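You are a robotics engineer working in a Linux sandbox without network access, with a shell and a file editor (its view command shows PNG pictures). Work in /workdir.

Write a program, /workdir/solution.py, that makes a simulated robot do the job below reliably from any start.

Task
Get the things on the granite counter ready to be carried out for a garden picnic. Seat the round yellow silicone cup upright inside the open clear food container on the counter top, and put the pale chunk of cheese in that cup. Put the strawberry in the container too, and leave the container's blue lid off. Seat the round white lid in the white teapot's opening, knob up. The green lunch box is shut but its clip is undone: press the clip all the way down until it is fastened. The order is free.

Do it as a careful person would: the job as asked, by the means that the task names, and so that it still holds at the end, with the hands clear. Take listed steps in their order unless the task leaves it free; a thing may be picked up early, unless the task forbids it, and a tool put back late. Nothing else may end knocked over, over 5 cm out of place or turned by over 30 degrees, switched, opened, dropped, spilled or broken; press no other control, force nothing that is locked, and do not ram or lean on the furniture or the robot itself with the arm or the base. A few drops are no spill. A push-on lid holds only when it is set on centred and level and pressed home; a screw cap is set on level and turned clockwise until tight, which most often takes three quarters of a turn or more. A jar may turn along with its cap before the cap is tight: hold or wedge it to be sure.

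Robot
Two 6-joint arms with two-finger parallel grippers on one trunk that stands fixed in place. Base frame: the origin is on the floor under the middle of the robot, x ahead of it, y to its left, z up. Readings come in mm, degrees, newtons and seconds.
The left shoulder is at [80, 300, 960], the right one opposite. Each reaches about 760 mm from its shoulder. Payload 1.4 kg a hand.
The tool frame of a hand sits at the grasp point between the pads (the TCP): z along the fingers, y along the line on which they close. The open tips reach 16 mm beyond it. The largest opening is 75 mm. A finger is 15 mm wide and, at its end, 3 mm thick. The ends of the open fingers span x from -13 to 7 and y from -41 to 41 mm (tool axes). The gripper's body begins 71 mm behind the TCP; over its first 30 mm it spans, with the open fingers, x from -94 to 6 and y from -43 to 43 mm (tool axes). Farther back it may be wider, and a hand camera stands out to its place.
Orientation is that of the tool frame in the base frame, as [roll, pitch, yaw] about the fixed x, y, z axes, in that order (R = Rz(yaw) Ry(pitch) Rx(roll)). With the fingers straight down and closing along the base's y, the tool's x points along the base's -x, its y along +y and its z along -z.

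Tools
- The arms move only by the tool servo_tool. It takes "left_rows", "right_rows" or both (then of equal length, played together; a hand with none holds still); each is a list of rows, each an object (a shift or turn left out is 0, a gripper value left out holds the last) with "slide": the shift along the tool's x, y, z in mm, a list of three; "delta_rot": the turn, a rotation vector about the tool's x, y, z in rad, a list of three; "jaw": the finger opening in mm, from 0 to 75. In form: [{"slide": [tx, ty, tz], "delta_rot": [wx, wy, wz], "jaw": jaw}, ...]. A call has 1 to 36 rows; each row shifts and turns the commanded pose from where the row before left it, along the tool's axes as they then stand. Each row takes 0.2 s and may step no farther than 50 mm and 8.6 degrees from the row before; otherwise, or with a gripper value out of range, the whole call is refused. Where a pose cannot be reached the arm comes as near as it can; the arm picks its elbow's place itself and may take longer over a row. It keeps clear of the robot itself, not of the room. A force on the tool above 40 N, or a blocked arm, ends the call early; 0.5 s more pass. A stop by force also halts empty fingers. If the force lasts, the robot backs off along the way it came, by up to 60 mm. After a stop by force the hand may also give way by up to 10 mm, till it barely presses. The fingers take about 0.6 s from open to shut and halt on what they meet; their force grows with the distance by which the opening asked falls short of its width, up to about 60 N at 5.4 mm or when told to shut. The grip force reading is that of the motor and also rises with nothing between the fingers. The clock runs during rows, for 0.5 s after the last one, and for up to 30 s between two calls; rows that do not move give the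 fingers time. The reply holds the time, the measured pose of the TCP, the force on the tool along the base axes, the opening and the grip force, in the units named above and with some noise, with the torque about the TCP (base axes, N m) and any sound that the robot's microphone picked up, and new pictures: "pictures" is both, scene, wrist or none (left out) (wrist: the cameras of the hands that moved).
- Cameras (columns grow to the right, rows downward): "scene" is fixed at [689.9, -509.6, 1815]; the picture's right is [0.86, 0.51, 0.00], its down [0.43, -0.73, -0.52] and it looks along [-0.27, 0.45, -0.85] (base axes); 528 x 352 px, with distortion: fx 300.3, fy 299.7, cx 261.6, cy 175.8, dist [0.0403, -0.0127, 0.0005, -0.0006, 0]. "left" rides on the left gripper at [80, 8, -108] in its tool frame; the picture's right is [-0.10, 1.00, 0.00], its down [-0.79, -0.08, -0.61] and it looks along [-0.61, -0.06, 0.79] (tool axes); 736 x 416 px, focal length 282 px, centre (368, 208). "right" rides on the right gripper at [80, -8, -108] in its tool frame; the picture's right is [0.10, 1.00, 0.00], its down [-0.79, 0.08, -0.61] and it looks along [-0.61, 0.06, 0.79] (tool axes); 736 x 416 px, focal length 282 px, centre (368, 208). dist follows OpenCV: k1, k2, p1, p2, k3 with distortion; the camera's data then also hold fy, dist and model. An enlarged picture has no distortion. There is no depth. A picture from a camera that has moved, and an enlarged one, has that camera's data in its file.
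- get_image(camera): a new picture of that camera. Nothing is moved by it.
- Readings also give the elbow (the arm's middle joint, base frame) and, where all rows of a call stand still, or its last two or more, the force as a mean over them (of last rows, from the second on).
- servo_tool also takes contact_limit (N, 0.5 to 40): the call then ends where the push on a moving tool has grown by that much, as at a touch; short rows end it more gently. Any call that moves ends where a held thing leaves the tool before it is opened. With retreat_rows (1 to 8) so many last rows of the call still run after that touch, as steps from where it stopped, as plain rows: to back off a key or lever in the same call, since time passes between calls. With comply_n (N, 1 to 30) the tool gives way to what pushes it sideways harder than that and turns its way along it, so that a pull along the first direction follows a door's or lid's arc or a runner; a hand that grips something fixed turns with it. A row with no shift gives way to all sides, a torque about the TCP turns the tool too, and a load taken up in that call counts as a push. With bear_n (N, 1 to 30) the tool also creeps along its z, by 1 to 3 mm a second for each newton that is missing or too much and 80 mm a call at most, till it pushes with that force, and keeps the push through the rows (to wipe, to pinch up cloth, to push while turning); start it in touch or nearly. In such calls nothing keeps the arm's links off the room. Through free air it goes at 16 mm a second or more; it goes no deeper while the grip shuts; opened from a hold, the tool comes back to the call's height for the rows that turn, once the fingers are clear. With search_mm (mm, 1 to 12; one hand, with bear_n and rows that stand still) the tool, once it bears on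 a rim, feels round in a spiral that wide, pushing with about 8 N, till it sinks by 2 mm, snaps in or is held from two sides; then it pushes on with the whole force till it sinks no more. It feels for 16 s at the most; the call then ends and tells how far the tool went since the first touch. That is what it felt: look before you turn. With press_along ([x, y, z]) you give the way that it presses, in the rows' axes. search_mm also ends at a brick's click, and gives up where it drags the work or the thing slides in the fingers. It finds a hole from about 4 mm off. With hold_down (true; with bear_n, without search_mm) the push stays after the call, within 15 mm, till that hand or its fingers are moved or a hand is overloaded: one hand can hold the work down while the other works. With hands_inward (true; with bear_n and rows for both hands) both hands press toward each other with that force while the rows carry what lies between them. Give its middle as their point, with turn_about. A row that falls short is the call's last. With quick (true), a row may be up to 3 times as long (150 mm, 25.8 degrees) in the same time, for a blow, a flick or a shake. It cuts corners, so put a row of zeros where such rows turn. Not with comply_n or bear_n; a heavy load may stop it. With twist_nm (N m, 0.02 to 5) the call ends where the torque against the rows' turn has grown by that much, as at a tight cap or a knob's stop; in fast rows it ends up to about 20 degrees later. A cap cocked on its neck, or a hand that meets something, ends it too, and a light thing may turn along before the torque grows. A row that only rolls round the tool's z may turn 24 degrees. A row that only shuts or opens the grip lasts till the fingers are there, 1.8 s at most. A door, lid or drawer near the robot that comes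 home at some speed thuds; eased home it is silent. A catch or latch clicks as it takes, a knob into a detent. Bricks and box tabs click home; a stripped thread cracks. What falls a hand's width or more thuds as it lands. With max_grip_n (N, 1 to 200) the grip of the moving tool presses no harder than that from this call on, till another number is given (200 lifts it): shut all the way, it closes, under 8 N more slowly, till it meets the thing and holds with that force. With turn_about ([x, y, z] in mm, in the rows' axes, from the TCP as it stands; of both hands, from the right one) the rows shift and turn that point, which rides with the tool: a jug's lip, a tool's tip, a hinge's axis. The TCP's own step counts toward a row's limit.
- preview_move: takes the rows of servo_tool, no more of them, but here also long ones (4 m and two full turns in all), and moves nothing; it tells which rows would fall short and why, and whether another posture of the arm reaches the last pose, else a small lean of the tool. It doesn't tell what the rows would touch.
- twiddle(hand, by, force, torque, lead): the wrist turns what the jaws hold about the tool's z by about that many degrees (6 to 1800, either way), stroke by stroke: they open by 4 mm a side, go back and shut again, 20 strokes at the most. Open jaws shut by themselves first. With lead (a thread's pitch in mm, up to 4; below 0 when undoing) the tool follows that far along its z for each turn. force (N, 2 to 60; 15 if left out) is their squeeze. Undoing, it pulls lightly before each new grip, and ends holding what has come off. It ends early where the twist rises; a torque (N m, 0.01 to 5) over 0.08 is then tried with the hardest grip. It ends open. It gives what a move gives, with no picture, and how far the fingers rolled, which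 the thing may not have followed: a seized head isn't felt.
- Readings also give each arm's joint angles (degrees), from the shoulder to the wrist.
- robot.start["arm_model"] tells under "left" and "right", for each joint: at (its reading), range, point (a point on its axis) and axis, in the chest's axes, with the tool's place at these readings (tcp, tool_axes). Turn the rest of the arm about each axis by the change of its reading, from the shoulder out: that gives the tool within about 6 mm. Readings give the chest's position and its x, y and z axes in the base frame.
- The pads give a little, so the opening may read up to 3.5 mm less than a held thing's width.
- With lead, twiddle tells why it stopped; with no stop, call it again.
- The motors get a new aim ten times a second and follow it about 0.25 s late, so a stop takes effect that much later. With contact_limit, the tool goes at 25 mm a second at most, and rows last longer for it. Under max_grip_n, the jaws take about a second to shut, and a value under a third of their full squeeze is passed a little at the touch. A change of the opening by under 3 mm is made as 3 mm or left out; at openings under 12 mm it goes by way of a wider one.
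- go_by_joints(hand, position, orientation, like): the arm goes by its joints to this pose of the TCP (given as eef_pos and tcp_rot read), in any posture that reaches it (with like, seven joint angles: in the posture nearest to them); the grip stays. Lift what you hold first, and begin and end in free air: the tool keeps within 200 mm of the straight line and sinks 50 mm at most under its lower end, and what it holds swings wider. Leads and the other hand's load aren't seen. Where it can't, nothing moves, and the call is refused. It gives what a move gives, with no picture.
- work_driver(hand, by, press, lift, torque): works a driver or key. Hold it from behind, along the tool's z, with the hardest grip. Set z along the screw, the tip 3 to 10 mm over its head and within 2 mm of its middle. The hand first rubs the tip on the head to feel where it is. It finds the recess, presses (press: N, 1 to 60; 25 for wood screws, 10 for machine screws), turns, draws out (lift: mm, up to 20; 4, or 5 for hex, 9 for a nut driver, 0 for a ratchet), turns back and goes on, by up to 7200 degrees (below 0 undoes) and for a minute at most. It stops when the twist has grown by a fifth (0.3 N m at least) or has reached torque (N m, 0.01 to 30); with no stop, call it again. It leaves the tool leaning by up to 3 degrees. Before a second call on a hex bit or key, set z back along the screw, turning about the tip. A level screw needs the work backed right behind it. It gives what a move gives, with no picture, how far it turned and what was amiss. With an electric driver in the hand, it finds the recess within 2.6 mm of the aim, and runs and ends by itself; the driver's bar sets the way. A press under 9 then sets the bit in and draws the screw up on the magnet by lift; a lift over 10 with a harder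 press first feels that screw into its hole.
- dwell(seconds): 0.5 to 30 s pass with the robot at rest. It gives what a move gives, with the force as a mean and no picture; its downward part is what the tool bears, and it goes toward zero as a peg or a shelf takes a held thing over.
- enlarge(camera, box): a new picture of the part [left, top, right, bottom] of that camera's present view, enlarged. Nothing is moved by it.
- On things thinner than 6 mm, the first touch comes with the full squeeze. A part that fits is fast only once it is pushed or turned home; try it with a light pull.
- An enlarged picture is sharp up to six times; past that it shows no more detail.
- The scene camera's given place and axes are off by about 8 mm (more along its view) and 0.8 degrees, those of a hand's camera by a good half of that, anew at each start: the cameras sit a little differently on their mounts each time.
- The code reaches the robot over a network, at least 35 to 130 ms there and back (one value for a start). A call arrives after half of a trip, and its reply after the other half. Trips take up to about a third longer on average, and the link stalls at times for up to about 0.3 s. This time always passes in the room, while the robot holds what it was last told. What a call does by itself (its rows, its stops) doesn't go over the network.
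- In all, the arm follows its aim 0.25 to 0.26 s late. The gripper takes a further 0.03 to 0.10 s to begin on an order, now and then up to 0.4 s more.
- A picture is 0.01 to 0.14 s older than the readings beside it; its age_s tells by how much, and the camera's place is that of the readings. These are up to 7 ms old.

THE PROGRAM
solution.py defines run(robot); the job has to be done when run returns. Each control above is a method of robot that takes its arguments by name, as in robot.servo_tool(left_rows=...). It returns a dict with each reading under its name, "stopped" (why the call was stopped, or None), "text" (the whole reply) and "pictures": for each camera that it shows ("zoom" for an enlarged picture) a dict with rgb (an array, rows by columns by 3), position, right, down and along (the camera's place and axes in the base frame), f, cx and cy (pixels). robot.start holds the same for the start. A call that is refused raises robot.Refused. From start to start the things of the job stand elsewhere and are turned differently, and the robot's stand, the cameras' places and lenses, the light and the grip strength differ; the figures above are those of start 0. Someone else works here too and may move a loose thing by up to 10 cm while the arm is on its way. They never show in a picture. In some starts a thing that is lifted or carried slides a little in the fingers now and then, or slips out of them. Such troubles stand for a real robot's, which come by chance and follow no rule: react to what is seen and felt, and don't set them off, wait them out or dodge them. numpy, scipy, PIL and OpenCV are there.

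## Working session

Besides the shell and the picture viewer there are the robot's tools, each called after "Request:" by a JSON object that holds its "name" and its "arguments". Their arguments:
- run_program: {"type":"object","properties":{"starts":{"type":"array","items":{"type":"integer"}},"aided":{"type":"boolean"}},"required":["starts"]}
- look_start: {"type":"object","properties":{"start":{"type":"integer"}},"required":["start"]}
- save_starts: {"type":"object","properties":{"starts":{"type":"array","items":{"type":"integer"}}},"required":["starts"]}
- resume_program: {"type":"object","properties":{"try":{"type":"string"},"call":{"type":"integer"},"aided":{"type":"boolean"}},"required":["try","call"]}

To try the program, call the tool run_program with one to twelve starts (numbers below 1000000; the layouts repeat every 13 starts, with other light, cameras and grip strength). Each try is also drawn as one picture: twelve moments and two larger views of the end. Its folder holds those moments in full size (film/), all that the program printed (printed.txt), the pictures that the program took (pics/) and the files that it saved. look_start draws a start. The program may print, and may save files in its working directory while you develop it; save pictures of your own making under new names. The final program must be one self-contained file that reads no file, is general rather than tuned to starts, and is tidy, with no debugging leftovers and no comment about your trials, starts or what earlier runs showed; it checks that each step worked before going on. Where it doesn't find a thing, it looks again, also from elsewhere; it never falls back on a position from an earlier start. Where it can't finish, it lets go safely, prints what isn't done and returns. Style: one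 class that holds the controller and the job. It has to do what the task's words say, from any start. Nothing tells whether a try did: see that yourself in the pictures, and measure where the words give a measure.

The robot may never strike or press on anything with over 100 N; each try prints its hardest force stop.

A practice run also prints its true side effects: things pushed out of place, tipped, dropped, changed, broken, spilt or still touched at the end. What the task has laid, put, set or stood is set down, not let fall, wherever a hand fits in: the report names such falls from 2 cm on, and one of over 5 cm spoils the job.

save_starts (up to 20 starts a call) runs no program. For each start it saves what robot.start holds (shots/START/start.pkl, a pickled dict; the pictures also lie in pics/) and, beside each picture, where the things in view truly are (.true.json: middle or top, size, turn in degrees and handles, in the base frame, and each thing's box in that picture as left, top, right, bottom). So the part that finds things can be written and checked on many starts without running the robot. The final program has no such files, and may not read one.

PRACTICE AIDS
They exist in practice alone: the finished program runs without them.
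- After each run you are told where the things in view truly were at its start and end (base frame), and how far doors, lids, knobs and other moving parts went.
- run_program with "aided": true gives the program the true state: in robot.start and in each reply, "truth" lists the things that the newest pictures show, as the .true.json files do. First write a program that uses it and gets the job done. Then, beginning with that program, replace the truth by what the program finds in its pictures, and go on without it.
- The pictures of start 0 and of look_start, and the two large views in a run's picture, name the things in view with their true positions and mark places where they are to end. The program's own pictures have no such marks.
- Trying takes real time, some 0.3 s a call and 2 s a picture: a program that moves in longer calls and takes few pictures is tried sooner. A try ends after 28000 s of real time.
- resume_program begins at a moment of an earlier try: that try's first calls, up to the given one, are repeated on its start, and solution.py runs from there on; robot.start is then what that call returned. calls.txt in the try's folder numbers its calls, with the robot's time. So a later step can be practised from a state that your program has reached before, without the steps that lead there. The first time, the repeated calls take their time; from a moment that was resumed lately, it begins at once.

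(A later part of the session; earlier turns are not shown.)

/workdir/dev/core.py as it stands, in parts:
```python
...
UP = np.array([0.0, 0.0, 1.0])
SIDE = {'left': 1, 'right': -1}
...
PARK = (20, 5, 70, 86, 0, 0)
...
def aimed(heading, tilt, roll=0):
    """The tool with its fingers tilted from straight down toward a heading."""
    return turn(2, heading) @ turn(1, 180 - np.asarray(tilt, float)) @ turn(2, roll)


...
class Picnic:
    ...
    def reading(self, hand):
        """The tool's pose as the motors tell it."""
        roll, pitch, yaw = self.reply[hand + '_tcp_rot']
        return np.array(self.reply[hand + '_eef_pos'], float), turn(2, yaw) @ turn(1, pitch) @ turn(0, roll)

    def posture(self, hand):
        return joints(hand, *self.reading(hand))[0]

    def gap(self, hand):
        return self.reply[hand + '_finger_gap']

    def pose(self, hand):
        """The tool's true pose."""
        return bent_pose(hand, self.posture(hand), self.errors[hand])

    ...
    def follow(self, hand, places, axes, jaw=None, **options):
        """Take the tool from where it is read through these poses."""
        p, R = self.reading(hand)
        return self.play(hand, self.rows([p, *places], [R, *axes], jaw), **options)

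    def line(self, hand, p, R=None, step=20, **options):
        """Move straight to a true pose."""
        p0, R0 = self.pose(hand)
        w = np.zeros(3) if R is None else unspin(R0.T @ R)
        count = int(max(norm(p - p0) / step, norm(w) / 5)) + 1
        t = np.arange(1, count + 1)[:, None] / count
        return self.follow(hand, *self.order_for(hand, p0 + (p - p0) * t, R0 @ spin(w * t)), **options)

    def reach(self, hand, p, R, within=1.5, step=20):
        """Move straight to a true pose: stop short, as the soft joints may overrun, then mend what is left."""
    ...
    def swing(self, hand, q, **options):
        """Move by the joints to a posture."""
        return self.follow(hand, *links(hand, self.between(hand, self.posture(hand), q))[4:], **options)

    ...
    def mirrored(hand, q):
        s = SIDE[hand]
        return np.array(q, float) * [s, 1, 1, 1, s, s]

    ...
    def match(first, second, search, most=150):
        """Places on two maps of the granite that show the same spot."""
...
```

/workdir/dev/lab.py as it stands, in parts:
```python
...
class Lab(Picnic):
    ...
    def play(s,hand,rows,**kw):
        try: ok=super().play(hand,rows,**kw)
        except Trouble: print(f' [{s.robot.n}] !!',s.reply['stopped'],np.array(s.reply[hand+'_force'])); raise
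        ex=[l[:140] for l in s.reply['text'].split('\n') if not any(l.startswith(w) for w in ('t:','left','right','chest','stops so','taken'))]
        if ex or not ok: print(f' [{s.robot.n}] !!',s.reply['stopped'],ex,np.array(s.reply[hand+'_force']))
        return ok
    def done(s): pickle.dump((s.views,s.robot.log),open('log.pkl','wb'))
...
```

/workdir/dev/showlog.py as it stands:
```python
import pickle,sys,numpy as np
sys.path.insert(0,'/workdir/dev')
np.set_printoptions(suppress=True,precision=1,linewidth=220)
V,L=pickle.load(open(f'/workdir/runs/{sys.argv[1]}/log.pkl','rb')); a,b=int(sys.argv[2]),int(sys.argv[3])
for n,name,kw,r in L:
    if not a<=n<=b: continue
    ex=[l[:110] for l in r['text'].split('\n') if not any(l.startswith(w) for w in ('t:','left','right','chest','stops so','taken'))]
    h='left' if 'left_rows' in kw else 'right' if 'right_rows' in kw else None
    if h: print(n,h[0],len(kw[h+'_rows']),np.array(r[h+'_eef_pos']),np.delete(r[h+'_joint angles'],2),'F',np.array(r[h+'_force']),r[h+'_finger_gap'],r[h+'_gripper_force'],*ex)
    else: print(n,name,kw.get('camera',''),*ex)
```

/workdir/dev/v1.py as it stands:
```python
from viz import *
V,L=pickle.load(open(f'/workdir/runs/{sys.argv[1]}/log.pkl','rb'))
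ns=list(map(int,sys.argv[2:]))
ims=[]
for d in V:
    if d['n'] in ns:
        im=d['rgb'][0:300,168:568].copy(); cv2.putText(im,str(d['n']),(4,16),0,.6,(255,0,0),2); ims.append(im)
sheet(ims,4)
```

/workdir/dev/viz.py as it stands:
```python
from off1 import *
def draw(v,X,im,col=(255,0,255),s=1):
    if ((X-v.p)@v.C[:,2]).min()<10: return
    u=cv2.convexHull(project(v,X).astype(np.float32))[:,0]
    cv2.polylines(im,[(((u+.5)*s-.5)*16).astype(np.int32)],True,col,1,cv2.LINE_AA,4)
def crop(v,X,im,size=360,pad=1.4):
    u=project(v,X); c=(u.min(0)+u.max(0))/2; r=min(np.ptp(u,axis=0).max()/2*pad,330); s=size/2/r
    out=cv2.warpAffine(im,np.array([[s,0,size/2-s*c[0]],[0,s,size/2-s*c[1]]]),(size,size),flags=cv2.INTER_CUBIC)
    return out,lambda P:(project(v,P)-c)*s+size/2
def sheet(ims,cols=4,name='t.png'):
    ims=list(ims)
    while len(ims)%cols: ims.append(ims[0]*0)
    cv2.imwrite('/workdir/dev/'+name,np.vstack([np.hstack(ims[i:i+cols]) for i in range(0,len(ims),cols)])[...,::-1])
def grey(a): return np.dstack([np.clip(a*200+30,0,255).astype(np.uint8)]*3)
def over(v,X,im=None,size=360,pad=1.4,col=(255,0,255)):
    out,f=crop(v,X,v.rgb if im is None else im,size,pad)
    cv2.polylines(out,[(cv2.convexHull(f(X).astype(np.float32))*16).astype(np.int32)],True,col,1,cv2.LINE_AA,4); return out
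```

```bash
cd /workdir/dev; cat > dig.py <<'E'
import sys,re
for run in sys.argv[1:]:
    print('==',run); n=''; feel=[]
    for l in open(f'/workdir/runs/{run}/printed.txt'):
        l=l.rstrip(); m=re.match(r' \[(\d+)\] look (\w)\w+ (\w+).*tilt (\d+)',l)
        if m: n=f'[{m[1]}{m[2]} t{m[4]}{"" if m[3]!="False" else " UNSURE"}]'; continue
        if l.startswith('   feel'): feel.append(l.split()[-1]); continue
        l=re.sub(r'np\.\w+\(([^)]*)\)',r'\1',l); l=re.sub(r'(\.\d)\d{3,}',r'\1',l); l=re.sub(r'\s+',' ',l).replace('[ ','[').replace('namespace','').replace('array','')
        w=l.split()
        if not w or w[0] in('hold','mark','clip') or l.startswith("{'box"): continue
        s=re.search(r'sup ([\d.]+)',l); d=re.search(r' d \[([^\]]*)\]',l); sup=float(s[1]) if s else 1; dd=max(abs(float(x)) for x in d[1].split()) if d else 0
        if w[0] in('take','in','host','locate') and sup>.45 and dd<3.5: continue
        if w[:2]==['check','container'] and dd<3 and sup>.5 or w[:2]==['check','free'] and sup>.6: continue
        if w[0]=='shut': l+=' feel '+' '.join(feel); feel=[]
        print(n if w[0] in('take','in','host','locate','check','down') else ' ',l[:175])
E
python dig.py 034_start9 034_start1
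```

```text
== 034_start9
  lid (risk=3.2, hand='right', pinch=32, yaw=340.0, goal=([792.7, -276.6, 1024.5, -0. , -0. , 2.9]))
[34r t47]  take lid [501.4 -268.9 934. ] [0. 0. 340.] d [0.2 -0.2 0. ] sup 0.41 fill 0.92 TRUE [497. -267. 934.] 44.0 0
   shut lid gap 19.1 27.0 TRUE [497. -267. 934.] 44.0 0 feel 
   put risk 1.5 [0. 0. 110.5]
[56r t80 UNSURE]  down lid [792.7 -277.1 1045.4] [-0. -0.1 1.4] d [-0.3 -0.3 0.9] sup 0.00 gap 19.1 28.0 TRUE [786. -279. 1051.] 66.0 1
[61r t62]  check teapot [793. -276.8 972.9] [0. 0. 291.] d [-0. 0. 0.] sup 0.57 TRUE [787. -275. 973.] -67.0 0
[61r t62]  check lid [785.2 -278.5 1046.5] [-10.6 8.6 0. ] d [-10.8 -5.4 4. ] sup 0.42 fill 0.79 TRUE [787. -279. 1044.] 67.0 6
  TROUBLE the lid did not stay where it was put
[65r t60]  check teapot [793. -276.6 972.9] [0. 0. 291.] d [0.2 -0. 0. ] sup 0.57 TRUE [787. -275. 973.] -67.0 0
[65r t60]  check lid [786. -278. 1045.2] [-6.3 5.6 0. ] d [-8.9 -3.6 2.4] sup 0.41 fill 0.70 TRUE [787. -279. 1044.] 67.0 6
  lid (risk=2.3, hand='right', pinch=34, yaw=0.0, goal=([792.8, -276.5, 1024.5, 0. , -0. , 1.3]))
[67r t54]  take lid [785.7 -276.6 1045.2] [-6.3 5.6 0. ] d [-0.1 1.3 0. ] sup 0.35 fill 0.61 TRUE [787. -279. 1044.] 67.0 6
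   shut lid gap 19.3 27.5 TRUE [785. -279. 1045.] 68.0 1 feel 
[78r t52]  in hand lid [612.2 -285.9 1109.4] [-3.1 31.7 0.5] d [-1.7 1. 0. ] sup 0.43 fill 0.44 gap 19.2 26.8 TRUE [614. -284. 1104.] 71.0 26
   put risk 1.0 [0. 0. 110.5]
[80r t55]  in hand lid [635.6 -277.5 1114.4] [0.7 23.8 3.1] d [8.1 3.5 -4.6] sup 0.65 fill 0.32 gap 19.2 27.5 TRUE [630. -278. 1114.] 73.0 23
[92r t79 UNSURE]  down lid [791. -277.6 1046.8] [0.2 -0.2 3.5] d [-0.8 -0.2 2.3] sup 0.00 gap 19.2 26.3 TRUE [786. -280. 1046.] 73.0 1
[97r t61]  check teapot [793. -277.1 972.9] [0. 0. 291.] d [1.1 0.3 0. ] sup 0.58 TRUE [786. -275. 973.] -67.0 0
[97r t61]  check lid [787.7 -279.7 1043.7] [0.1 0.2 0. ] d [-5.3 -2.6 0.7] sup 0.43 fill 0.73 TRUE [785. -279. 1043.] 71.0 0
  berry (risk=4.2, hand='right', pinch=17, yaw=210.0, goal=([557.8, -20.1, 930.6, -0.4, 6.4, -159.3]))
[102r t39]  take berry [471.1 6.1 925.6] [0. 0. 210.] d [0.2 0.3 0. ] sup 0.43 fill 0.93 TRUE [470. 9. 928.] -108.0 23
[105r t40]  take berry [470. 4.6 925.6] [0. 0. 210.] d [-1.1 -1.5 0. ] sup 0.22 fill 0.90 TRUE [470. 9. 928.] -108.0 23
   shut berry gap 25.6 2.1 TRUE [470. 8. 928.] -108.0 22 feel 0.0 0.1 0.1 0.1 0.1 0.3 1.0 2.1
[116r t39]  in hand berry [472.5 5.7 951.5] [-0.5 0.7 -149.8] d [0. 0. 0.] sup 0.32 fill 0.93 gap 25.6 1.3 TRUE [471. 9. 955.] -108.0 23
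   put risk 3.0 [-25.1 13.7 15.5]
   [117] !! stopped in row 6 (right hand): the held thing left the tool; the commanded pose is now the measured one [2.3 0.8 1.6]
  TROUBLE stopped in row 6 (right hand): the held thing left the tool; the commanded pose is now the measured one
   put risk 0.6 None
[123r t40]  in hand berry [480.7 -5.9 942.6] [0.2 -0.5 -154.6] d [0. 0. 0.] sup 0.38 fill 0.94 gap 25.6 1.8 TRUE [479. -3. 946.] -113.0 22
[126r t40]  down berry [479.4 -5.6 927.1] [-0.1 -0.1 -154.6] d [-0.5 -0.5 -0.5] sup 0.00 gap 25.6 1.3 TRUE [477. -3. 931.] -113.0 23
[133r t34]  check berry [479.2 -6.3 928.6] [0. 0. -154.6] d [-0.2 -0.7 3. ] sup 0.40 fill 0.52 TRUE [478. -3. 928.] -113.0 23
[136l t32]  check berry [479.3 -6.1 928.6] [0. 0. -154.6] d [-0.1 -0.5 3. ] sup 0.43 fill 0.27 TRUE [478. -3. 928.] -113.0 23
[139r t24]  check berry [479.3 -6.1 928.6] [0. 0. -154.6] d [-0.1 -0.5 3. ] sup 0.43 fill 0.67 TRUE [478. -3. 928.] -113.0 23
  berry (risk=5.0, hand='right', pinch=19, yaw=200.0, goal=([613.6, -4. , 928.1, 2.3, -2. , -164.6]))
  relay 5.2 [463.5 -24.4 916. 0. 0. 97.1]
[141r t43]  take berry [475. -7.9 928.6] [0. 0. 200.] d [-4.3 -1.8 0. ] sup 0.52 fill 0.84 TRUE [478. -3. 928.] -113.0 23
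[147r t44]  take berry [474.5 -6.4 928.6] [0. 0. 200.] d [1.9 1.4 0. ] sup 0.30 fill 0.84 TRUE [478. -3. 928.] -113.0 23
   shut berry gap 24.1 4.6 TRUE [477. -3. 928.] -113.0 22 feel 0.0 0.1 0.0 0.0 0.2 0.4 0.8 4.6
   put risk 3.4 [38.4 16.4 9.5]
[160r t51]  in hand berry [612.5 -5. 1019.3] [1.5 -6.4 -158.8] d [-0. -0. -0.1] sup 0.45 fill 0.91 gap 24.1 5.6 TRUE [616. -1. 1023.] -113.0 22
[160r t51]  host container [630.1 122.2 942.8] [0. 0. 8.] d [53.1 147.6 0. ] sup 0.07 fill 0.13 gap 24.1 5.6 TRUE [575. -25. 943.] -179.0 0
[169r t46]  in hand berry [613.9 -7.7 961.1] [-1.2 -2.4 -158.4] d [0. 0. 0.4] sup 0.42 fill 0.89 gap 24.1 5.4 TRUE [617. -3. 963.] -112.0 24
[172r t46]  down berry [615.5 -6.6 935.3] [-0.9 -2.7 -158.5] d [0.4 0.1 0.2] sup 0.00 gap 24.1 5.1 TRUE [619. -2. 937.] -112.0 24
[177r t32]  check container [581.4 -23.4 942.8] [0. 0. 1.6] d [3.7 1.1 0. ] sup 0.84 TRUE [580. -23. 943.] -179.0 0
[177r t32]  check berry [623.3 -2.7 928.6] [0. 0. -158.3] d [3.7 2.9 0. ] sup 0.61 fill 0.76 TRUE [621. -1. 932.] -104.0 42
  cup (risk=2.8, hand='left', pinch=19, yaw=220.0, goal=([592.5, -30.9, 931.8, -2.1, 3.4, -144.1]))
   shut cup gap 5.5 8.7 TRUE [600. 93. 932.] 73.0 7 feel 
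[192l t48]  in hand cup [599.7 95.4 959.7] [1.1 1.3 -139.6] d [-1.4 -0.9 4.4] sup 0.82 fill 0.78 gap 5.2 6.4 TRUE [600. 93. 959.] 73.0 5
   put risk 3.8 [14. -3.4 17.3]
[203l t50]  in hand cup [594.9 -24. 973.1] [3.4 5.6 -166.1] d [-1.6 3.5 2.7] sup 0.67 fill 0.80 gap 5.1 5.9 TRUE [594. -28. 970.] 45.0 3
[207l t57]  down cup [594.6 -27.1 946.8] [-3.1 4.2 -168.3] d [-2.2 -1.3 0.3] sup 0.00 gap 5.1 6.2 TRUE [593. -32. 944.] 42.0 10
[212l t35]  check cup [596.3 -32.2 932.2] [0. 0. -167.5] d [3.6 -6. 0. ] sup 0.97 fill 0.92 TRUE [594. -32. 934.] 36.0 2
  cheese (risk=1.6, hand='right', pinch=52, yaw=112.2, goal=([597.2, -30.4, 941.8, 1.6, -3.7, 90.6]))
   shut cheese gap 37.8 3.1 TRUE [551. -133. 927.] 111.0 0 feel 0.1 0.1 0.1 3.1
   put risk 1.5 [13.5 -12.2 26.7]
[241r t45]  down cheese [593.1 -30.1 954.7] [-3.8 -4.9 91.5] d [-0.6 2.6 1. ] sup 0.00 gap 37.8 3.4 TRUE [590. -30. 955.] 90.0 7
[246r t33]  check cheese [595.8 -32.9 948. ] [0. 0. 90.3] d [2.1 -1.2 0. ] sup 0.00 fill 0.97 TRUE [593. -31. 948.] 83.0 8
   press 27 [0.9 -1.1 1.5] 0
   [255] !! stopped in row 11 (left hand): the arm was blocked (hand on something outside); the commanded pose is now the measured one [-0.1 0.5 2.9]
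   press 32 [4.5 -0.1 1.6] 0
   [256] !! stopped in row 11 (left hand): the arm was blocked (hand on something outside); the commanded pose is now the measured one [-2.4 0.7 2.5]
   press 38 [9.9 0.3 0.5] 1
  RESULT {'lid': None, 'berry': None, 'cup': None, 'cheese': None, 'back': None, 'clip': None}
== 034_start1
  lid (risk=1.7, hand='right', pinch=31, yaw=180.0, goal=([748.9, -291. , 1024.5, 0. , 0. , -179. ]))
   shut lid gap 18.6 26.1 TRUE [515. -282. 934.] -9.0 0 feel 
   put risk 0.6 [0. 0. 110.5]
[55r t75 UNSURE]  down lid [747.4 -291.6 1048.6] [0. -0.6 -178.9] d [0.7 -0.5 4.1] sup 0.00 gap 18.6 24.9 TRUE [746. -290. 1049.] -8.0 1
[60r t59]  check teapot [749.7 -291.7 972.9] [0. 0. 300.] d [2.8 -0.6 0. ] sup 0.64 TRUE [749. -286. 973.] -57.0 0
[60r t59]  check lid [761.2 -297.1 1040.6] [0.6 7.8 0. ] d [8.8 -5.2 -2.2] sup 0.61 fill 0.82 TRUE [749. -290. 1044.] -8.0 6
  TROUBLE the lid did not stay where it was put
[64r t65]  check teapot [749.7 -291.5 972.9] [0. 0. 300.] d [0.6 0.4 0. ] sup 0.57 TRUE [749. -286. 973.] -57.0 0
[64r t65]  check lid [750.8 -293. 1042.9] [-0.4 11.6 0. ] d [-3. -1.6 0.3] sup 0.78 fill 0.84 TRUE [749. -290. 1044.] -8.0 6
  lid (risk=1.8, hand='right', pinch=34, yaw=0.0, goal=([749.1, -291.9, 1024.5, 0. , -0. , 1.3]))
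   shut lid gap 18.6 28.6 TRUE [749. -290. 1044.] -8.0 6 feel 
   put risk 0.7 [0. 0. 110.5]
[92r t81 UNSURE]  down lid [747.8 -291.5 1049.2] [-0.1 -1. 0.7] d [1.1 -0.1 4.7] sup 0.00 gap 18.6 28.3 TRUE [747. -291. 1049.] -8.0 2
[97r t62]  check teapot [749.4 -291.9 972.9] [0. 0. 300.] d [2.3 -0.6 0. ] sup 0.55 TRUE [749. -286. 973.] -57.0 0
[97r t62]  check lid [741.4 -293.9 1043.8] [-1.4 1. 0. ] d [-8.4 -2.5 0.8] sup 0.77 fill 0.61 TRUE [749. -290. 1044.] -8.0 6
  berry (risk=5.1, hand='right', pinch=19, yaw=220.0, goal=([605.1, -42.6, 929.9, 4.3, 8.2, -163.8]))
  relay 5.1 [456.6 52.6 916. 0. 0. -1.3]
   shut berry gap 26.0 5.5 TRUE [441. 64. 928.] -37.0 23 feel 0.2 0.0 0.6 5.5
   put risk 4.4 [22.7 -13.4 17.7]
[119r t44]  in hand berry [597. -52.4 1024.5] [10.6 4.5 -165.2] d [-0. 0. -0.1] sup 0.44 fill 0.91 gap 26.0 5.7 TRUE [598. -50. 1027.] -62.0 14
[125r t41]  in hand berry [601.8 -50.5 965.2] [9.2 7.4 -165.8] d [0. 0. 0.] sup 0.31 fill 0.81 gap 26.0 5.3 TRUE [603. -49. 968.] -62.0 12
[129r t41]  down berry [600.1 -50.6 943.5] [9.3 7.4 -165.8] d [0.8 -0.9 0.4] sup 0.00 gap 26.0 5.8 TRUE [601. -49. 946.] -62.0 12
[134r t37]  check berry [586. -47. 928.6] [0. 0. -166.6] d [-11.8 1.7 0. ] sup 0.74 fill 0.86 TRUE [582. -47. 929.] -121.0 121
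  cup (risk=7.3, hand='right', pinch=21, yaw=260.0, goal=([637.3, -56.1, 931.2, 3.7, 3.4, -121.6]))
  relay 2.7 [529.8 75.7 916. 0. 0. -123.8]
   shut cup gap 4.8 5.9 TRUE [635. 78. 931.] -8.0 5 feel 
[149l t45]  in hand cup [634.1 80.4 973.2] [3.3 4.2 -127.2] d [-3.8 2.3 1.7] sup 0.60 fill 0.72 gap 3.8 6.8 TRUE [634. 77. 971.] -7.0 0
   put risk 0.2 None
[162l t50]  down cup [530.8 72.8 930.7] [-0.4 -0.4 -130.3] d [1. -3. -0.6] sup 0.00 gap 4.0 8.4 TRUE [531. 69. 932.] -11.0 6
  cup (risk=2.0, hand='right', pinch=14, yaw=160.0, goal=([632.6, -70.8, 928.8, -1.4, 0.1, 155.8]))
[168r t40]  take cup [531. 67.2 929.2] [0. 0. 160.] d [0.1 -5.4 0. ] sup 0.89 fill 0.93 TRUE [529. 68. 930.] -12.0 0
   shut cup gap 3.6 19.2 TRUE [528. 70. 932.] -9.0 5 feel 
   put risk 2.0 [-18.1 2.7 10.1]
[191r t38]  in hand cup [633.7 -71.4 960.3] [0.7 1.9 153.8] d [0. 0. 0.] sup 0.35 fill 0.56 gap 3.6 10.7 TRUE [632. -68. 960.] -16.0 2
[197r t39]  down cup [636.6 -70.3 943. ] [1.2 0.9 153.5] d [1.3 -0.6 3.7] sup 0.00 gap 3.6 11.0 TRUE [635. -67. 942.] -16.0 1
[202r t33]  check cup [640.9 -79. 932.2] [0. 0. 153.4] d [4.2 -7.8 0. ] sup 0.79 fill 0.90 TRUE [640. -79. 936.] -39.0 6
  cheese (risk=1.9, hand='right', pinch=18, yaw=11.8, goal=([641.7, -78.4, 944.6, -5.5, -4.1, 13. ]))
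   shut cheese gap 31.2 14.1 TRUE [506. -62. 927.] 13.0 0 feel 0.1 0.0 1.2 14.1
   put risk 2.0 [-24.2 10.2 31.3]
  TROUBLE the hand did not get to its place
   put risk 1.4 None
[242r t45]  down cheese [583.7 -157.3 928.2] [0.1 0.1 19.8] d [-0.4 -0. -0.8] sup 0.00 gap 31.2 13.8 TRUE [582. -157. 928.] 21.0 1
[249r t38]  check cheese [641.6 -77.5 945. ] [0. 0. 19.8] d [57.9 79.8 18. ] sup 0.00 fill 0.00 TRUE [581. -158. 927.] 20.0 0
[252l t43]  check cheese [641.5 -77.6 945. ] [0. 0. 19.8] d [57.9 79.7 18. ] sup 0.00 fill 0.00 TRUE [581. -158. 927.] 20.0 0
[255r t32]  check cheese [641.6 -77.7 945. ] [0. 0. 19.8] d [57.9 79.6 18. ] sup 0.00 fill 0.02 TRUE [581. -158. 927.] 20.0 0
  cheese (risk=2.3, hand='right', pinch=18, yaw=20.0, goal=([641.8, -76.1, 939.6, -8.1, -6.8, 30. ]))
   shut cheese gap 31.8 3.0 TRUE [582. -158. 927.] 20.0 0 feel 0.1 0.1 0.0 3.0
   put risk 1.6 [-26. 8.9 25.5]
[280r t50]  in hand cheese [641.3 -75.5 968.1] [-5. -7.2 11.4] d [0.9 -0.3 -4.3] sup 0.55 fill 0.43 gap 31.8 2.8 TRUE [639. -74. 972.] 8.0 7
[286r t46]  down cheese [641.9 -75. 948.6] [-5.7 -3.4 11.3] d [-0.8 -0.1 -3.8] sup 0.00 gap 31.8 2.6 TRUE [640. -73. 953.] 8.0 6
[291r t38]  check cheese [641.8 -77.6 945. ] [0. 0. 11.9] d [-0. -1.3 0. ] sup 0.00 fill 0.88 TRUE [638. -75. 947.] 7.0 17
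   [299] !! None ['heard: click'] [-3. 0.4 1.8]
   press 27 [2.9 -0.3 0.1] 1
  RESULT {'lid': None, 'berry': None, 'cup': None, 'cheese': None, 'back': None, 'clip': None}
```

```bash
cd /workdir/dev; python showlog.py 034_start1 49 58; python showlog.py 034_start1 192 200;  python showlog.py 034_start1 219 233; python v1.py 034_start1 55 60 64 97 191 197 202 224
```

```text
49 r 1 [ 742.3 -289.4 1076.4] [ 0.7 45.1 52.8  4.8 89.9  1.9] F [9.  0.2 1.4] 18.6 25.7
50 r 1 [ 740.6 -289.9 1084. ] [ 0.7 44.3 53.   4.9 89.9  1.9] F [11.3  0.4  2.6] 18.6 25.9
51 r 2 [ 740.9 -289.8 1077.3] [ 0.7 43.7 56.3  1.3 89.9  1.9] F [14.9  0.3  3.4] 18.6 25.4
52 r 1 [ 740.8 -289.5 1076.6] [ 0.7 43.6 56.5  1.1 89.9  1.9] F [-0.9 -0.2 -0.8] 18.6 26.2
53 r 1 [ 740.6 -289.  1076.8] [ 0.8 43.6 56.5  1.2 89.9  1.8] F [7.3 0.1 1.1] 18.6 25.3
54 r 1 [ 740.2 -290.3 1076.1] [ 0.7 43.6 56.3  1.7 89.8  1.8] F [-7.5 -0.2 -2.6] 18.6 24.9
55 get_image right
56 r 4 [ 738.4 -289.9 1071.9] [ 0.7 43.6 56.4  2.7 89.8  1.8] F [ 3.1  0.7 -0.4] 32.8 0.1
57 r 4 [ 735.7 -290.7 1097.8] [ 0.6 43.4 51.1  7.8 89.8  1.8] F [-11.7  -0.9  -4.2] 32.8 0.0
58 r 2 [ 728. -288. 1145.] [ 0.8 43.3 41.9 15.5 89.8  1.8] F [-6.   0.9 -0.3] 32.8 0.0
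192 r 2 [604.  -54.1 971.7] [ 24.9  47.6  47.2  44.5  82.  -40.8] F [10.7  4.5  3.7] 3.6 10.8
193 r 1 [603.4 -53.4 966.3] [ 25.   46.   51.7  40.8  82.1 -40.7] F [8.3 2.1 2.4] 3.6 11.5
194 r 1 [602.4 -54.1 968.2] [ 24.9  46.   51.1  41.6  82.1 -40.8] F [-2.1 -0.6 -1.2] 3.6 10.7
195 r 1 [604.2 -53.3 972.6] [ 24.9  46.   50.5  41.6  82.1 -40.8] F [3.2 2.4 1.7] 3.6 10.8
196 r 1 [604.4 -52.9 969. ] [ 25.   46.3  50.6  41.4  82.1 -40.8] F [7.7 3.1 3. ] 3.6 11.0
197 get_image right
198 r 4 [603.3 -53.3 966.3] [ 24.9  46.4  50.9  41.4  82.  -40.8] F [-0.8 -0.5  1.5] 13.6 0.1
199 r 4 [598.9 -50.2 981.4] [ 25.4  46.3  47.5  45.   82.2 -40.6] F [-10.5  -6.4  -4.6] 13.6 0.1
200 r 3 [ 592.6  -53.3 1033.3] [ 25.5  46.5  35.9  54.7  82.4 -40.3] F [-11.4  -5.5  -5.9] 13.6 0.1
219 get_image right
220 r 1 [ 633.   -72.3 1020.8] [ 25.9  48.9  38.8  41.8 109.1  12.9] F [-8.7 -3.  -2.6] 31.2 13.8
221 r 1 [ 632.2  -74.  1005. ] [ 25.9  49.1  41.3  40.6 109.7  12.9] F [5.6 2.4 2.5] 31.2 13.6
222 r 1 [ 632.9  -74.2 1005.2] [ 25.9  47.7  44.4  37.9 109.6  12.8] F [13.3  7.4  3.8] 31.2 13.5
223 r 1 [ 631.6  -74.7 1014.8] [ 25.9  47.6  42.5  39.6 109.6  13.2] F [6.4 3.9 1. ] 31.2 13.3
224 r 2 [ 631.7  -73.7 1009.8] [ 25.9  47.6  43.6  38.8 109.6  13.1] F [0.3 0.3 0.5] 31.2 13.3
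225 r 2 [632.5 -72.1 993.5] [ 25.9  48.1  45.9  36.8 109.1  13. ] F [-2.5 -1.  -0.1] 31.2 13.4
226 r 1 [632.1 -73.  989.3] [ 25.9  48.2  46.6  36.4 109.2  13. ] F [-10.9  -4.2  -2.2] 31.2 13.9
227 get_image right
228 r 2 [632.1 -72.4 967.2] [ 25.9  48.2  51.1  32.6 109.3  12.8] F [4.6 2.1 1.5] 31.2 13.3
229 r 1 [634.1 -73.6 966.3] [ 25.9  47.1  54.1  29.3 109.6  12.8] F [13.9  8.5  1.5] 31.2 13.5
230 r 1 [632.9 -72.9 972.8] [ 26.   46.1  54.8  28.9 109.6  12.8] F [10.5  5.9  2.5] 31.2 13.2
231 r 1 [632.  -73.9 971.8] [ 25.9  46.1  54.8  29.2 109.6  12.8] F [-2.2 -1.4 -2.6] 31.2 13.5
232 r 1 [634.3 -72.9 978.8] [ 25.8  46.1  53.8  29.4 109.3  12.6] F [4.8 3.6 0.6] 31.2 13.6
233 r 10 [ 577.  -155.7  984.2] [14.7 25.  84.6 20.8 86.7 -1.8] F [2.4 0.3 2.5] 31.2 13.9
```

View /workdir/dev/t.png

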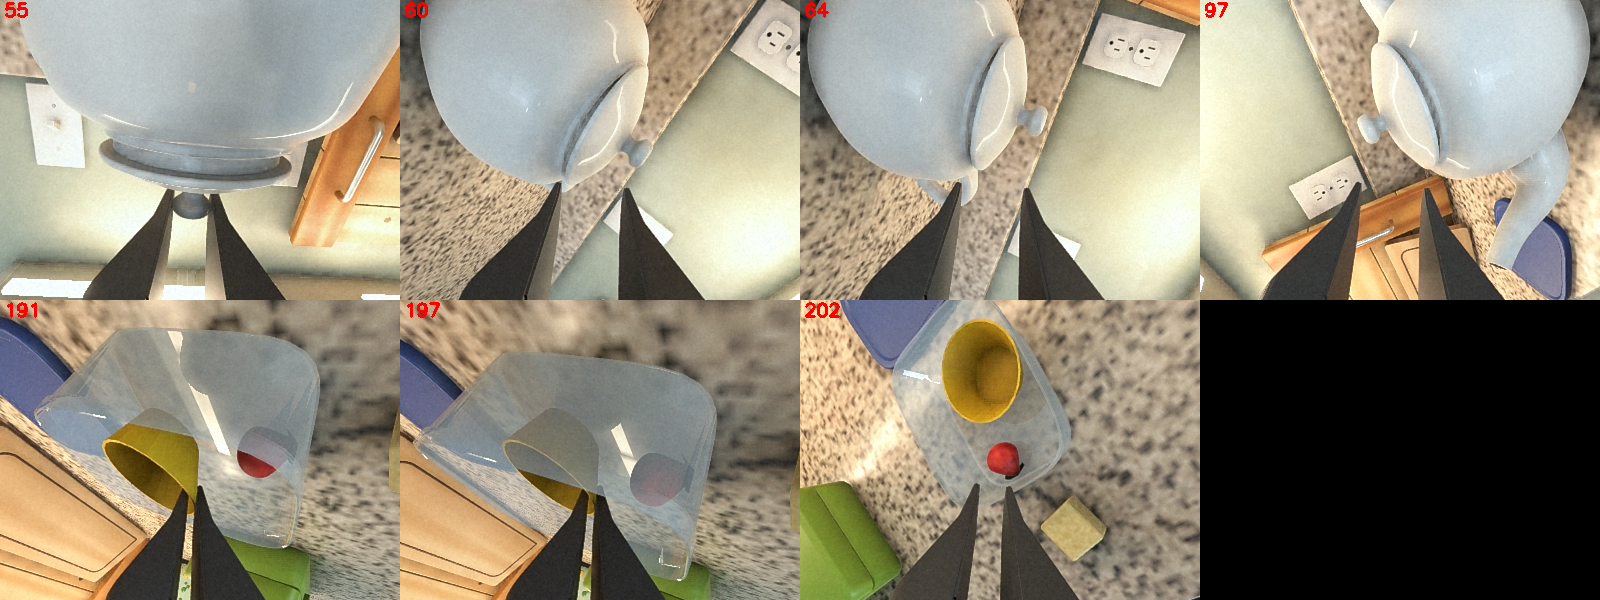

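```bash
cd /workdir; cat > solution.py <<'E'
import sys
sys.path.insert(0,'/workdir/dev')
from lab import *
def run(robot):
    c=Lab(robot,'/workdir/runs/034_start1/surveyed.pkl'); h='right'
    def tr(tag):
        r=c.robot.get_image(camera=h); print(tag,c.pose(h)[0],c.reply[h+'_force'],c.gap(h),[(t['name'][-3:],t['centre'],t['tilt']) for t in r['truth'] if 'teapot' in t['name']])
    c.play(h,[{}]); tr('start')
    p0,R0=c.pose(h)
    for d in ([0,0,0],[9,0,0],[4,5,0],[4,0,0]):
        c.reach(h,p0+d,R0,1); tr(f'over {d}')
        t0=c.reply['t']
        c.reply=c.robot.servo_tool(right_rows=[{}]*5,bear_n=5,search_mm=7,press_along=(c.pose(h)[1].T@-UP).tolist())
        print(round(c.reply['t']-t0,1),c.reply['stopped'],[l for l in c.reply['text'].split('\n') if not l.startswith(('t:','left','right','chest'))]); tr('  done')
        c.line(h,c.pose(h)[0]+[0,0,22])
E
```

```text
(no output)
```

Request:
{"name": "resume_program", "arguments": {"try": "034_start1", "call": 50, "aided": true}}

```text
start 1: the program crashed; ended at 142 s after 20 calls; force stops 0; side effects: teapot lid is still touched; picture: runs/035_start1/film.png
truly, at the start (base frame, mm): muffin cup middle [635.0, 82.0, 930.0], turned -5.0 degrees; food container middle [617.0, -63.0, 943.0], turned 173.0 degrees; parmesan chunk middle [506.0, -62.0, 927.0], turned 11.0 degrees; strawberry middle [440.0, 66.0, 928.0], turned -36.0 degrees; teapot lid middle [515.0, -283.0, 934.0], turned -9.0 degrees; teapot middle [749.0, -286.0, 973.0], turned -57.0 degrees; lunch box clip middle [539.0, 252.0, 976.0], turned to 90.0 degrees (shut 0.0, open 90.0); dishwasher start button middle [426.0, -575.0, 835.0], slid to -0.0 (shut 0.0, open 3.0); lunch box middle [626.0, 252.0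, 936.0], turned -90.0 degrees; lunch box lid middle [627.0, 254.0, 982.0], turned to -0.0 degrees (shut 0.0, open 105.0); narrow cabinet drawer middle [631.0, 137.0, 775.0], slid to 0.0 (shut 0.0, open 400.0); dishwasher door middle [455.0, -372.0, 489.0], turned to 0.0 degrees (shut 0.0, open 88.0)
truly, at the end (base frame, mm): muffin cup middle [635.0, 82.0, 930.0], turned -5.0 degrees; food container middle [617.0, -63.0, 943.0], turned 173.0 degrees; parmesan chunk middle [506.0, -62.0, 927.0], turned 11.0 degrees; strawberry middle [440.0, 66.0, 928.0], turned -36.0 degrees; teapot lid middle [748.0, -289.0, 1045.0], turned -12.0 degrees; teapot middle [749.0, -288.0, 974.0], turned -56.0 degrees; lunch box clip middle [539.0, 252.0, 976.0], turned to 90.0 degrees (shut 0.0, open 90.0); lid middle [770.0, -58.0, 919.0], turned -90.0 degrees; lunch box lid middle [627.0, 254.0, 982.0], turned to -0.0 degrees (shut 0.0, open 105.0); garbage disposal switch middle [1037.0, -480.0, 1081.0], turned to -24.0 degrees (shut -24.0, open 24.0); lunch box middle [626.0, 252.0, 936.0], turned -90.0 degrees
truly, parts that move: lunch box clip turns from 0 (shut) to 90 (open) degrees: 90 at the start, 90 to 90 on the way, 90 at the end; dishwasher start button slides from 0 (shut) to 3 (open) mm: -0 at the start, -0 to -0 on the way, -0 at the end; lunch box lid turns from 0 (shut) to 105 (open) degrees: -0 at the start, -0 to -0 on the way, -0 at the end; narrow cabinet drawer slides from 0 (shut) to 400 (open) mm: 0 at the start, 0 to 0 on the way, 0 at the end; dishwasher door turns from 0 (shut) to 88 (open) degrees: 0 at the start, 0 to 0 on the way, 0 at the end; garbage disposal switch turns from -24 (shut) to 24 (open) degrees: -24 at the start, -24 to -24 on the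 way, -24 at the end
start [ 739.9 -292.8 1076.2] [8.1, 0.6, 1.6] 18.6 [('lid', [746.0, -291.0, 1054.0], 1), ('pot', [749.0, -286.0, 973.0], 0)]
over [0, 0, 0] [ 739.9 -292.8 1076.2] [8.1, 0.6, 1.6] 18.6 [('lid', [746.0, -291.0, 1054.0], 1), ('pot', [749.0, -286.0, 973.0], 0)]
21.3 None ['the right tool went since the first touch: [-2.3, 0.1, 0.5]']
  done [ 743.3 -290.9 1061.9] [2.8, -0.2, 2.0] 18.6 [('lid', [750.0, -290.0, 1044.0], 3), ('pot', [749.0, -287.0, 974.0], 1)]
over [9, 0, 0] [ 749.7 -292.5 1071.3] [-15.5, -0.4, -5.2] 18.6 [('lid', [755.0, -290.0, 1051.0], 4), ('pot', [749.0, -288.0, 973.0], 0)]
22.6 None ['the right tool went since the first touch: [-1.3, 0.1, -0.8]']
  done [ 757.5 -289.5 1062. ] [-4.6, -0.6, 3.5] 18.6 [('lid', [763.0, -289.0, 1045.0], 3), ('pot', [753.0, -287.0, 976.0], 3)]
Traceback (most recent call last):
  File "solution.py", line 11, in run
    c.reach(h,p0+d,R0,1); tr(f'over {d}')
    ~~~~~~~^^^^^^^^^^^^^
  File "/workdir/dev/core.py", line 357, in reach
    raise Trouble('the hand did not get to its place')
core.Trouble: the hand did not get to its place
```

```bash
cd /workdir
cat > solution.py <<'E'
import sys
sys.path.insert(0,'/workdir/dev')
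from lab import *
def run(robot):
    c=Lab(robot,'/workdir/runs/034_start1/surveyed.pkl'); h='right'
    c.play(h,[{}]); p,R=c.reading(h); c.follow(h,[p+[0,0,25],p+[0,0,50]],[R,R]); c.play(h,[{}]*10)
    def series(tag):
        p0,R=c.reading(h); cum=np.zeros(3); print(tag,c.posture(h))
        for d in [(0,0,-15),(0,0,-5),(0,0,-3),(0,0,3),(0,0,3),(0,0,5),(0,0,-5),(3,0,0),(3,0,0),(-3,0,0),(-3,0,0),(0,3,0),(0,3,0),(0,-3,0),(0,-3,0),(0,0,17)]:
            cum+=d; out=[]
            for rows in ([{'slide':(R.T@d).tolist()}],[{}],[{}]*3,[{}]*10):
                c.play(h,rows); out.append(c.reading(h)[0]-p0-cum)
            print(d,*out)
    series('far')
    c.swing(h,c.mirrored(h,(-20,30,62,40,0,0))); c.play(h,[{}]*10); series('mid')
E
```

```text
(no output)
```

Request:
{"name": "resume_program", "arguments": {"try": "034_start1", "call": 50}}

```text
start 1: the program ran to its end; ended at 273 s after 133 calls; force stops 0; side effects: teapot lid is still touched; picture: runs/036_start1/film.png
truly, at the start (base frame, mm): muffin cup middle [635.0, 82.0, 930.0], turned -5.0 degrees; food container middle [617.0, -63.0, 943.0], turned 173.0 degrees; parmesan chunk middle [506.0, -62.0, 927.0], turned 11.0 degrees; strawberry middle [440.0, 66.0, 928.0], turned -36.0 degrees; teapot lid middle [515.0, -283.0, 934.0], turned -9.0 degrees; teapot middle [749.0, -286.0, 973.0], turned -57.0 degrees; lunch box clip middle [539.0, 252.0, 976.0], turned to 90.0 degrees (shut 0.0, open 90.0); dishwasher start button middle [426.0, -575.0, 835.0], slid to -0.0 (shut 0.0, open 3.0); lunch box middle [626.0, 252.0, 936.0], turned -90.0 degrees; lunch box lid middle [627.0, 254.0, 982.0], turned to -0.0 degrees (shut 0.0, open 105.0); narrow cabinet drawer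 middle [631.0, 137.0, 775.0], slid to 0.0 (shut 0.0, open 400.0); dishwasher door middle [455.0, -372.0, 489.0], turned to 0.0 degrees (shut 0.0, open 88.0)
truly, at the end (base frame, mm): muffin cup middle [635.0, 82.0, 930.0], turned -5.0 degrees; food container middle [617.0, -63.0, 943.0], turned 173.0 degrees; parmesan chunk middle [506.0, -62.0, 927.0], turned 11.0 degrees; strawberry middle [440.0, 66.0, 928.0], turned -36.0 degrees; teapot lid middle [569.0, -118.0, 1016.0], turned 9.0 degrees; teapot middle [750.0, -285.0, 973.0], turned -56.0 degrees; lunch box clip middle [539.0, 252.0, 976.0], turned to 90.0 degrees (shut 0.0, open 90.0); lid middle [770.0, -58.0, 919.0], turned -90.0 degrees; lunch box lid middle [627.0, 254.0, 982.0], turned to -0.0 degrees (shut 0.0, open 105.0); narrow cabinet drawer middle [631.0, 137.0, 775.0], slid to 0.0 (shut 0.0, open 400.0); lunch box middle [626.0, 252.0, 936.0], turned -90.0 degrees; toaster dial middle [660.0, 619.0, 961.0], turned to 120.0 degrees (shut 0.0, open 240.0)
truly, parts that move: lunch box clip turns from 0 (shut) to 90 (open) degrees: 90 at the start, 90 to 90 on the way, 90 at the end; dishwasher start button slides from 0 (shut) to 3 (open) mm: -0 at the start, -0 to -0 on the way, -0 at the end; lunch box lid turns from 0 (shut) to 105 (open) degrees: -0 at the start, -0 to -0 on the way, -0 at the end; narrow cabinet drawer slides from 0 (shut) to 400 (open) mm: 0 at the start, 0 to 0 on the way, 0 at the end; dishwasher door turns from 0 (shut) to 88 (open) degrees: 0 at the start, 0 to 0 on the way, 0 at the end; garbage disposal switch turns from -24 (shut) to 24 (open) degrees: -24 at the start, -24 to -24 on the way, -24 at the end; toaster dial turns from 0 (shut) to 240 (open) degrees: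 120 at the start, 120 to 120 on the way, 120 at the end
-23.3] [  4.4  -0.7 -23.3] [  4.3  -0.7 -23.3]
(0, 0, -3) [  3.6  -0.2 -22.9] [  3.7  -0.3 -23. ] [  3.6  -0.3 -23. ] [  3.6  -0.3 -22.9]
(0, 0, 3) [  3.3   0.  -24.4] [  3.3   0.  -24.1] [  3.3   0.  -23.9] [  3.3   0.  -23.4]
(0, 0, 3) [  3.1  -0.8 -22.4] [  3.    0.2 -20.8] [  3.    0.2 -20.7] [  3.    0.2 -20.3]
(0, 0, 5) [  1.2   0.1 -11.8] [  1.3   0.1 -11.8] [  1.3   0.1 -11.7] [  1.3   0.1 -11.6]
(0, 0, -5) [  2.4   0.6 -20.2] [  2.4   0.6 -20.3] [  2.4   0.6 -20.3] [  2.3   0.7 -20.3]
(3, 0, 0) [ -0.6   0.2 -11.2] [ -0.6   0.2 -11. ] [ -0.6   0.2 -11. ] [ -0.5   0.2 -10.9]
(3, 0, 0) [-1.   0.9 -7.2] [-0.9  0.4 -6.9] [-0.9  0.5 -6.8] [-0.8  0.5 -6.8]
(-3, 0, 0) [  2.5   0.3 -20.2] [  2.4   0.3 -20.9] [  2.4   0.3 -20.8] [  2.3   0.3 -20.8]
(-3, 0, 0) [  3.2   0.5 -23.8] [  3.2   0.5 -23.9] [  3.2   0.5 -23.9] [  3.1   0.5 -23.8]
(0, 3, 0) [  2.8  -0.9 -24. ] [  2.8  -0.8 -23.9] [  2.8  -0.7 -23.8] [  2.7  -0.5 -23.6]
(0, 3, 0) [  2.8  -1.6 -24.4] [  2.7  -1.5 -24.1] [  2.7  -1.5 -24. ] [  2.8  -1.3 -23.9]
(0, -3, 0) [  2.5   0.2 -23.2] [  2.7   0.8 -23.6] [  2.7   0.8 -23.5] [  2.7   0.9 -23.2]
(0, -3, 0) [  2.5   1.8 -23. ] [  2.5   1.8 -23. ] [  2.5   1.7 -22.9] [  2.4   1.7 -22.8]
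(0, 0, 17) [-0.1  1.7  0.9] [-0.1  1.4 -4.1] [ 0.   1.4 -4.1] [ 0.   1.4 -4.1]
mid [19.8 31.  61.5 40.5  0.1 -0. ]
(0, 0, -15) [1.7 0.6 5.6] [1.7 0.6 5.4] [1.6 0.6 5.4] [1.6 0.7 5.4]
(0, 0, -5) [2.8 1.3 9.8] [2.8 1.3 9.8] [2.8 1.3 9.8] [2.8 1.3 9.8]
(0, 0, -3) [ 4.7  2.  12.7] [ 4.7  2.  12.7] [ 4.6  2.  12.7] [ 4.6  2.  12.7]
(0, 0, 3) [4.6 1.9 9.7] [4.6 1.9 9.8] [4.6 1.9 9.8] [4.5 1.9 9.8]
(0, 0, 3) [4.5 1.8 6.8] [4.4 1.7 6.8] [4.3 1.7 6.8] [4.2 1.6 6.8]
(0, 0, 5) [-0.5  0.   2.2] [-0.5  0.   2.1] [-0.6  0.   2.1] [-0.6  0.   2.2]
(0, 0, -5) [-0.3  0.   7.1] [-0.2 -0.1  7. ] [-0.2 -0.1  7. ] [-0.1  0.   7. ]
(3, 0, 0) [-2.7 -0.7  6.6] [-2.7 -0.7  6.7] [-2.7 -0.7  6.7] [-2.6 -0.7  6.7]
(3, 0, 0) [-2.  -0.2  6.8] [-2.  -0.3  7. ] [-2.  -0.3  7. ] [-1.9 -0.3  7.1]
(-3, 0, 0) [1.5 0.  7.4] [1.4 0.2 7.2] [1.4 0.2 7.2] [1.4 0.2 7.2]
(-3, 0, 0) [3.7 1.  7. ] [3.7 1.  6.9] [3.7 1.  6.9] [3.6 1.  6.9]
(0, 3, 0) [ 3.4 -0.9  7. ] [ 3.3 -0.9  7.1] [ 3.3 -0.9  7.1] [ 3.2 -0.8  7.1]
(0, 3, 0) [ 2.5 -1.9  6.8] [ 2.4 -1.9  6.8] [ 2.4 -1.8  6.8] [ 2.3 -1.7  6.8]
(0, -3, 0) [ 2.9 -0.8  7.3] [ 2.9 -0.2  6.9] [ 2.9 -0.2  6.9] [ 2.8 -0.2  6.9]
(0, -3, 0) [3.4 1.3 7. ] [3.4 1.3 6.9] [3.3 1.3 6.9] [3.3 1.3 6.9]
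(0, 0, 17) [-2.8  0.3 -0.3] [-2.8  0.3 -0.1] [-2.7  0.3  0. ] [-2.7  0.4  0.2]
```

```bash
cd /workdir; cat > solution.py <<'E'
import sys
sys.path.insert(0,'/workdir/dev')
from lab import *
def run(robot):
    c=Lab(robot); rng=np.random.default_rng(1)
    for hand in SIDE:
        p, _ = c.reading(hand)
        c.line(hand, np.array([300, p[1], 1010]), aimed(0, 5)); c.swing(hand, c.mirrored(hand, PARK))
    for h in SIDE:
        for q0 in ((-20,42,40,10,0,0),(-25,25,58,42,5,20),(-10,0,88,45,-5,-30)):
            c.swing(h,c.mirrored(h,q0))
            for i in range(22):
                d=rng.normal(size=6)*rng.choice([.5,1.2,2.5],6)-.3*(c.posture(h)-c.mirrored(h,q0))
                c.swing(h,c.posture(h)+d)
        c.swing(h, c.mirrored(h, PARK))
    pickle.dump(robot.start|{'pictures':0},open('start.pkl','wb')); c.done()
E
```

```text
(no output)
```

Request:
{"name": "run_program", "arguments": {"starts": [1,5]}}

```text
start 1: the program ran to its end; ended at 150 s after 144 calls; force stops 0; side effects: none; picture: runs/037_start1/film.png
truly, at the start (base frame, mm): muffin cup middle [635.0, 82.0, 930.0], turned -5.0 degrees; food container middle [617.0, -63.0, 943.0], turned 173.0 degrees; parmesan chunk middle [506.0, -62.0, 927.0], turned 11.0 degrees; strawberry middle [440.0, 66.0, 928.0], turned -36.0 degrees; teapot lid middle [515.0, -283.0, 934.0], turned -9.0 degrees; teapot middle [749.0, -286.0, 973.0], turned -57.0 degrees; lunch box clip middle [539.0, 252.0, 976.0], turned to 90.0 degrees (shut 0.0, open 90.0); dishwasher start button middle [426.0, -575.0, 835.0], slid to -0.0 (shut 0.0, open 3.0); lunch box middle [626.0, 252.0, 936.0], turned -90.0 degrees; lunch box lid middle [627.0, 254.0, 982.0], turned to -0.0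 degrees (shut 0.0, open 105.0); narrow cabinet drawer middle [631.0, 137.0, 775.0], slid to 0.0 (shut 0.0, open 400.0); dishwasher door middle [455.0, -372.0, 489.0], turned to 0.0 degrees (shut 0.0, open 88.0)
truly, at the end (base frame, mm): muffin cup middle [635.0, 82.0, 930.0], turned -5.0 degrees; food container middle [617.0, -63.0, 943.0], turned 173.0 degrees; parmesan chunk middle [506.0, -62.0, 927.0], turned 11.0 degrees; strawberry middle [440.0, 66.0, 928.0], turned -36.0 degrees; teapot lid middle [515.0, -283.0, 934.0], turned -9.0 degrees; teapot middle [749.0, -286.0, 973.0], turned -57.0 degrees; lunch box clip middle [539.0, 252.0, 976.0], turned to 90.0 degrees (shut 0.0, open 90.0); dishwasher start button middle [426.0, -575.0, 835.0], slid to -0.0 (shut 0.0, open 3.0); lunch box lid middle [627.0, 254.0, 982.0], turned to -0.0 degrees (shut 0.0, open 105.0); lunch box middle [626.0, 252.0, 936.0], turned -90.0 degrees
truly, parts that move: lunch box clip turns from 0 (shut) to 90 (open) degrees: 90 at the start, 90 to 90 on the way, 90 at the end; dishwasher start button slides from 0 (shut) to 3 (open) mm: -0 at the start, -0 to -0 on the way, -0 at the end; lunch box lid turns from 0 (shut) to 105 (open) degrees: -0 at the start, -0 to -0 on the way, -0 at the end; narrow cabinet drawer slides from 0 (shut) to 400 (open) mm: 0 at the start, 0 to 0 on the way, 0 at the end; dishwasher door turns from 0 (shut) to 88 (open) degrees: 0 at the start, 0 to 0 on the way, 0 at the end; garbage disposal switch turns from -24 (shut) to 24 (open) degrees: -24 at the start, -24 to -24 on the way, -24 at the end

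start 5: the program ran to its end; ended at 142 s after 144 calls; force stops 0; side effects: none; picture: runs/037_start5/film.png
truly, at the start (base frame, mm): muffin cup middle [650.0, 190.0, 930.0], turned 46.0 degrees; food container middle [616.0, 47.0, 943.0], turned -161.0 degrees; parmesan chunk middle [454.0, 131.0, 927.0], turned -176.0 degrees; strawberry middle [453.0, 232.0, 928.0], turned -64.0 degrees; teapot lid middle [507.0, -127.0, 934.0], turned -154.0 degrees; teapot middle [650.0, -166.0, 973.0], turned -90.0 degrees; lunch box clip middle [539.0, 370.0, 976.0], turned to 90.0 degrees (shut 0.0, open 90.0); dishwasher start button middle [426.0, -325.0, 835.0], slid to -0.0 (shut 0.0, open 3.0); lunch box middle [626.0, 370.0, 936.0], turned -90.0 degrees; lunch box lid middle [627.0, 372.0, 982.0], turned to -0.0 degrees (shut 0.0, open 105.0); narrow cabinet drawer middle [631.0, 387.0, 775.0], slid to 0.0 (shut 0.0, open 400.0)
truly, at the end (base frame, mm): muffin cup middle [650.0, 190.0, 930.0], turned 46.0 degrees; food container middle [616.0, 47.0, 943.0], turned -161.0 degrees; parmesan chunk middle [454.0, 131.0, 927.0], turned -176.0 degrees; strawberry middle [453.0, 232.0, 928.0], turned -64.0 degrees; teapot lid middle [507.0, -127.0, 934.0], turned -154.0 degrees; teapot middle [650.0, -166.0, 973.0], turned -90.0 degrees; lunch box clip middle [539.0, 370.0, 976.0], turned to 90.0 degrees (shut 0.0, open 90.0); dishwasher start button middle [426.0, -325.0, 835.0], slid to -0.0 (shut 0.0, open 3.0); lunch box lid middle [627.0, 372.0, 982.0], turned to -0.0 degrees (shut 0.0, open 105.0); lunch box middle [626.0, 370.0, 936.0], turned -90.0 degrees; narrow cabinet drawer middle [631.0, 387.0, 775.0], slid to 0.0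 (shut 0.0, open 400.0)
truly, parts that move: lunch box clip turns from 0 (shut) to 90 (open) degrees: 90 at the start, 90 to 90 on the way, 90 at the end; dishwasher start button slides from 0 (shut) to 3 (open) mm: -0 at the start, -0 to -0 on the way, -0 at the end; lunch box lid turns from 0 (shut) to 105 (open) degrees: -0 at the start, -0 to -0 on the way, -0 at the end; narrow cabinet drawer slides from 0 (shut) to 400 (open) mm: 0 at the start, 0 to 0 on the way, 0 at the end; garbage disposal switch turns from -24 (shut) to 24 (open) degrees: -24 at the start, -24 to -24 on the way, -24 at the end
```

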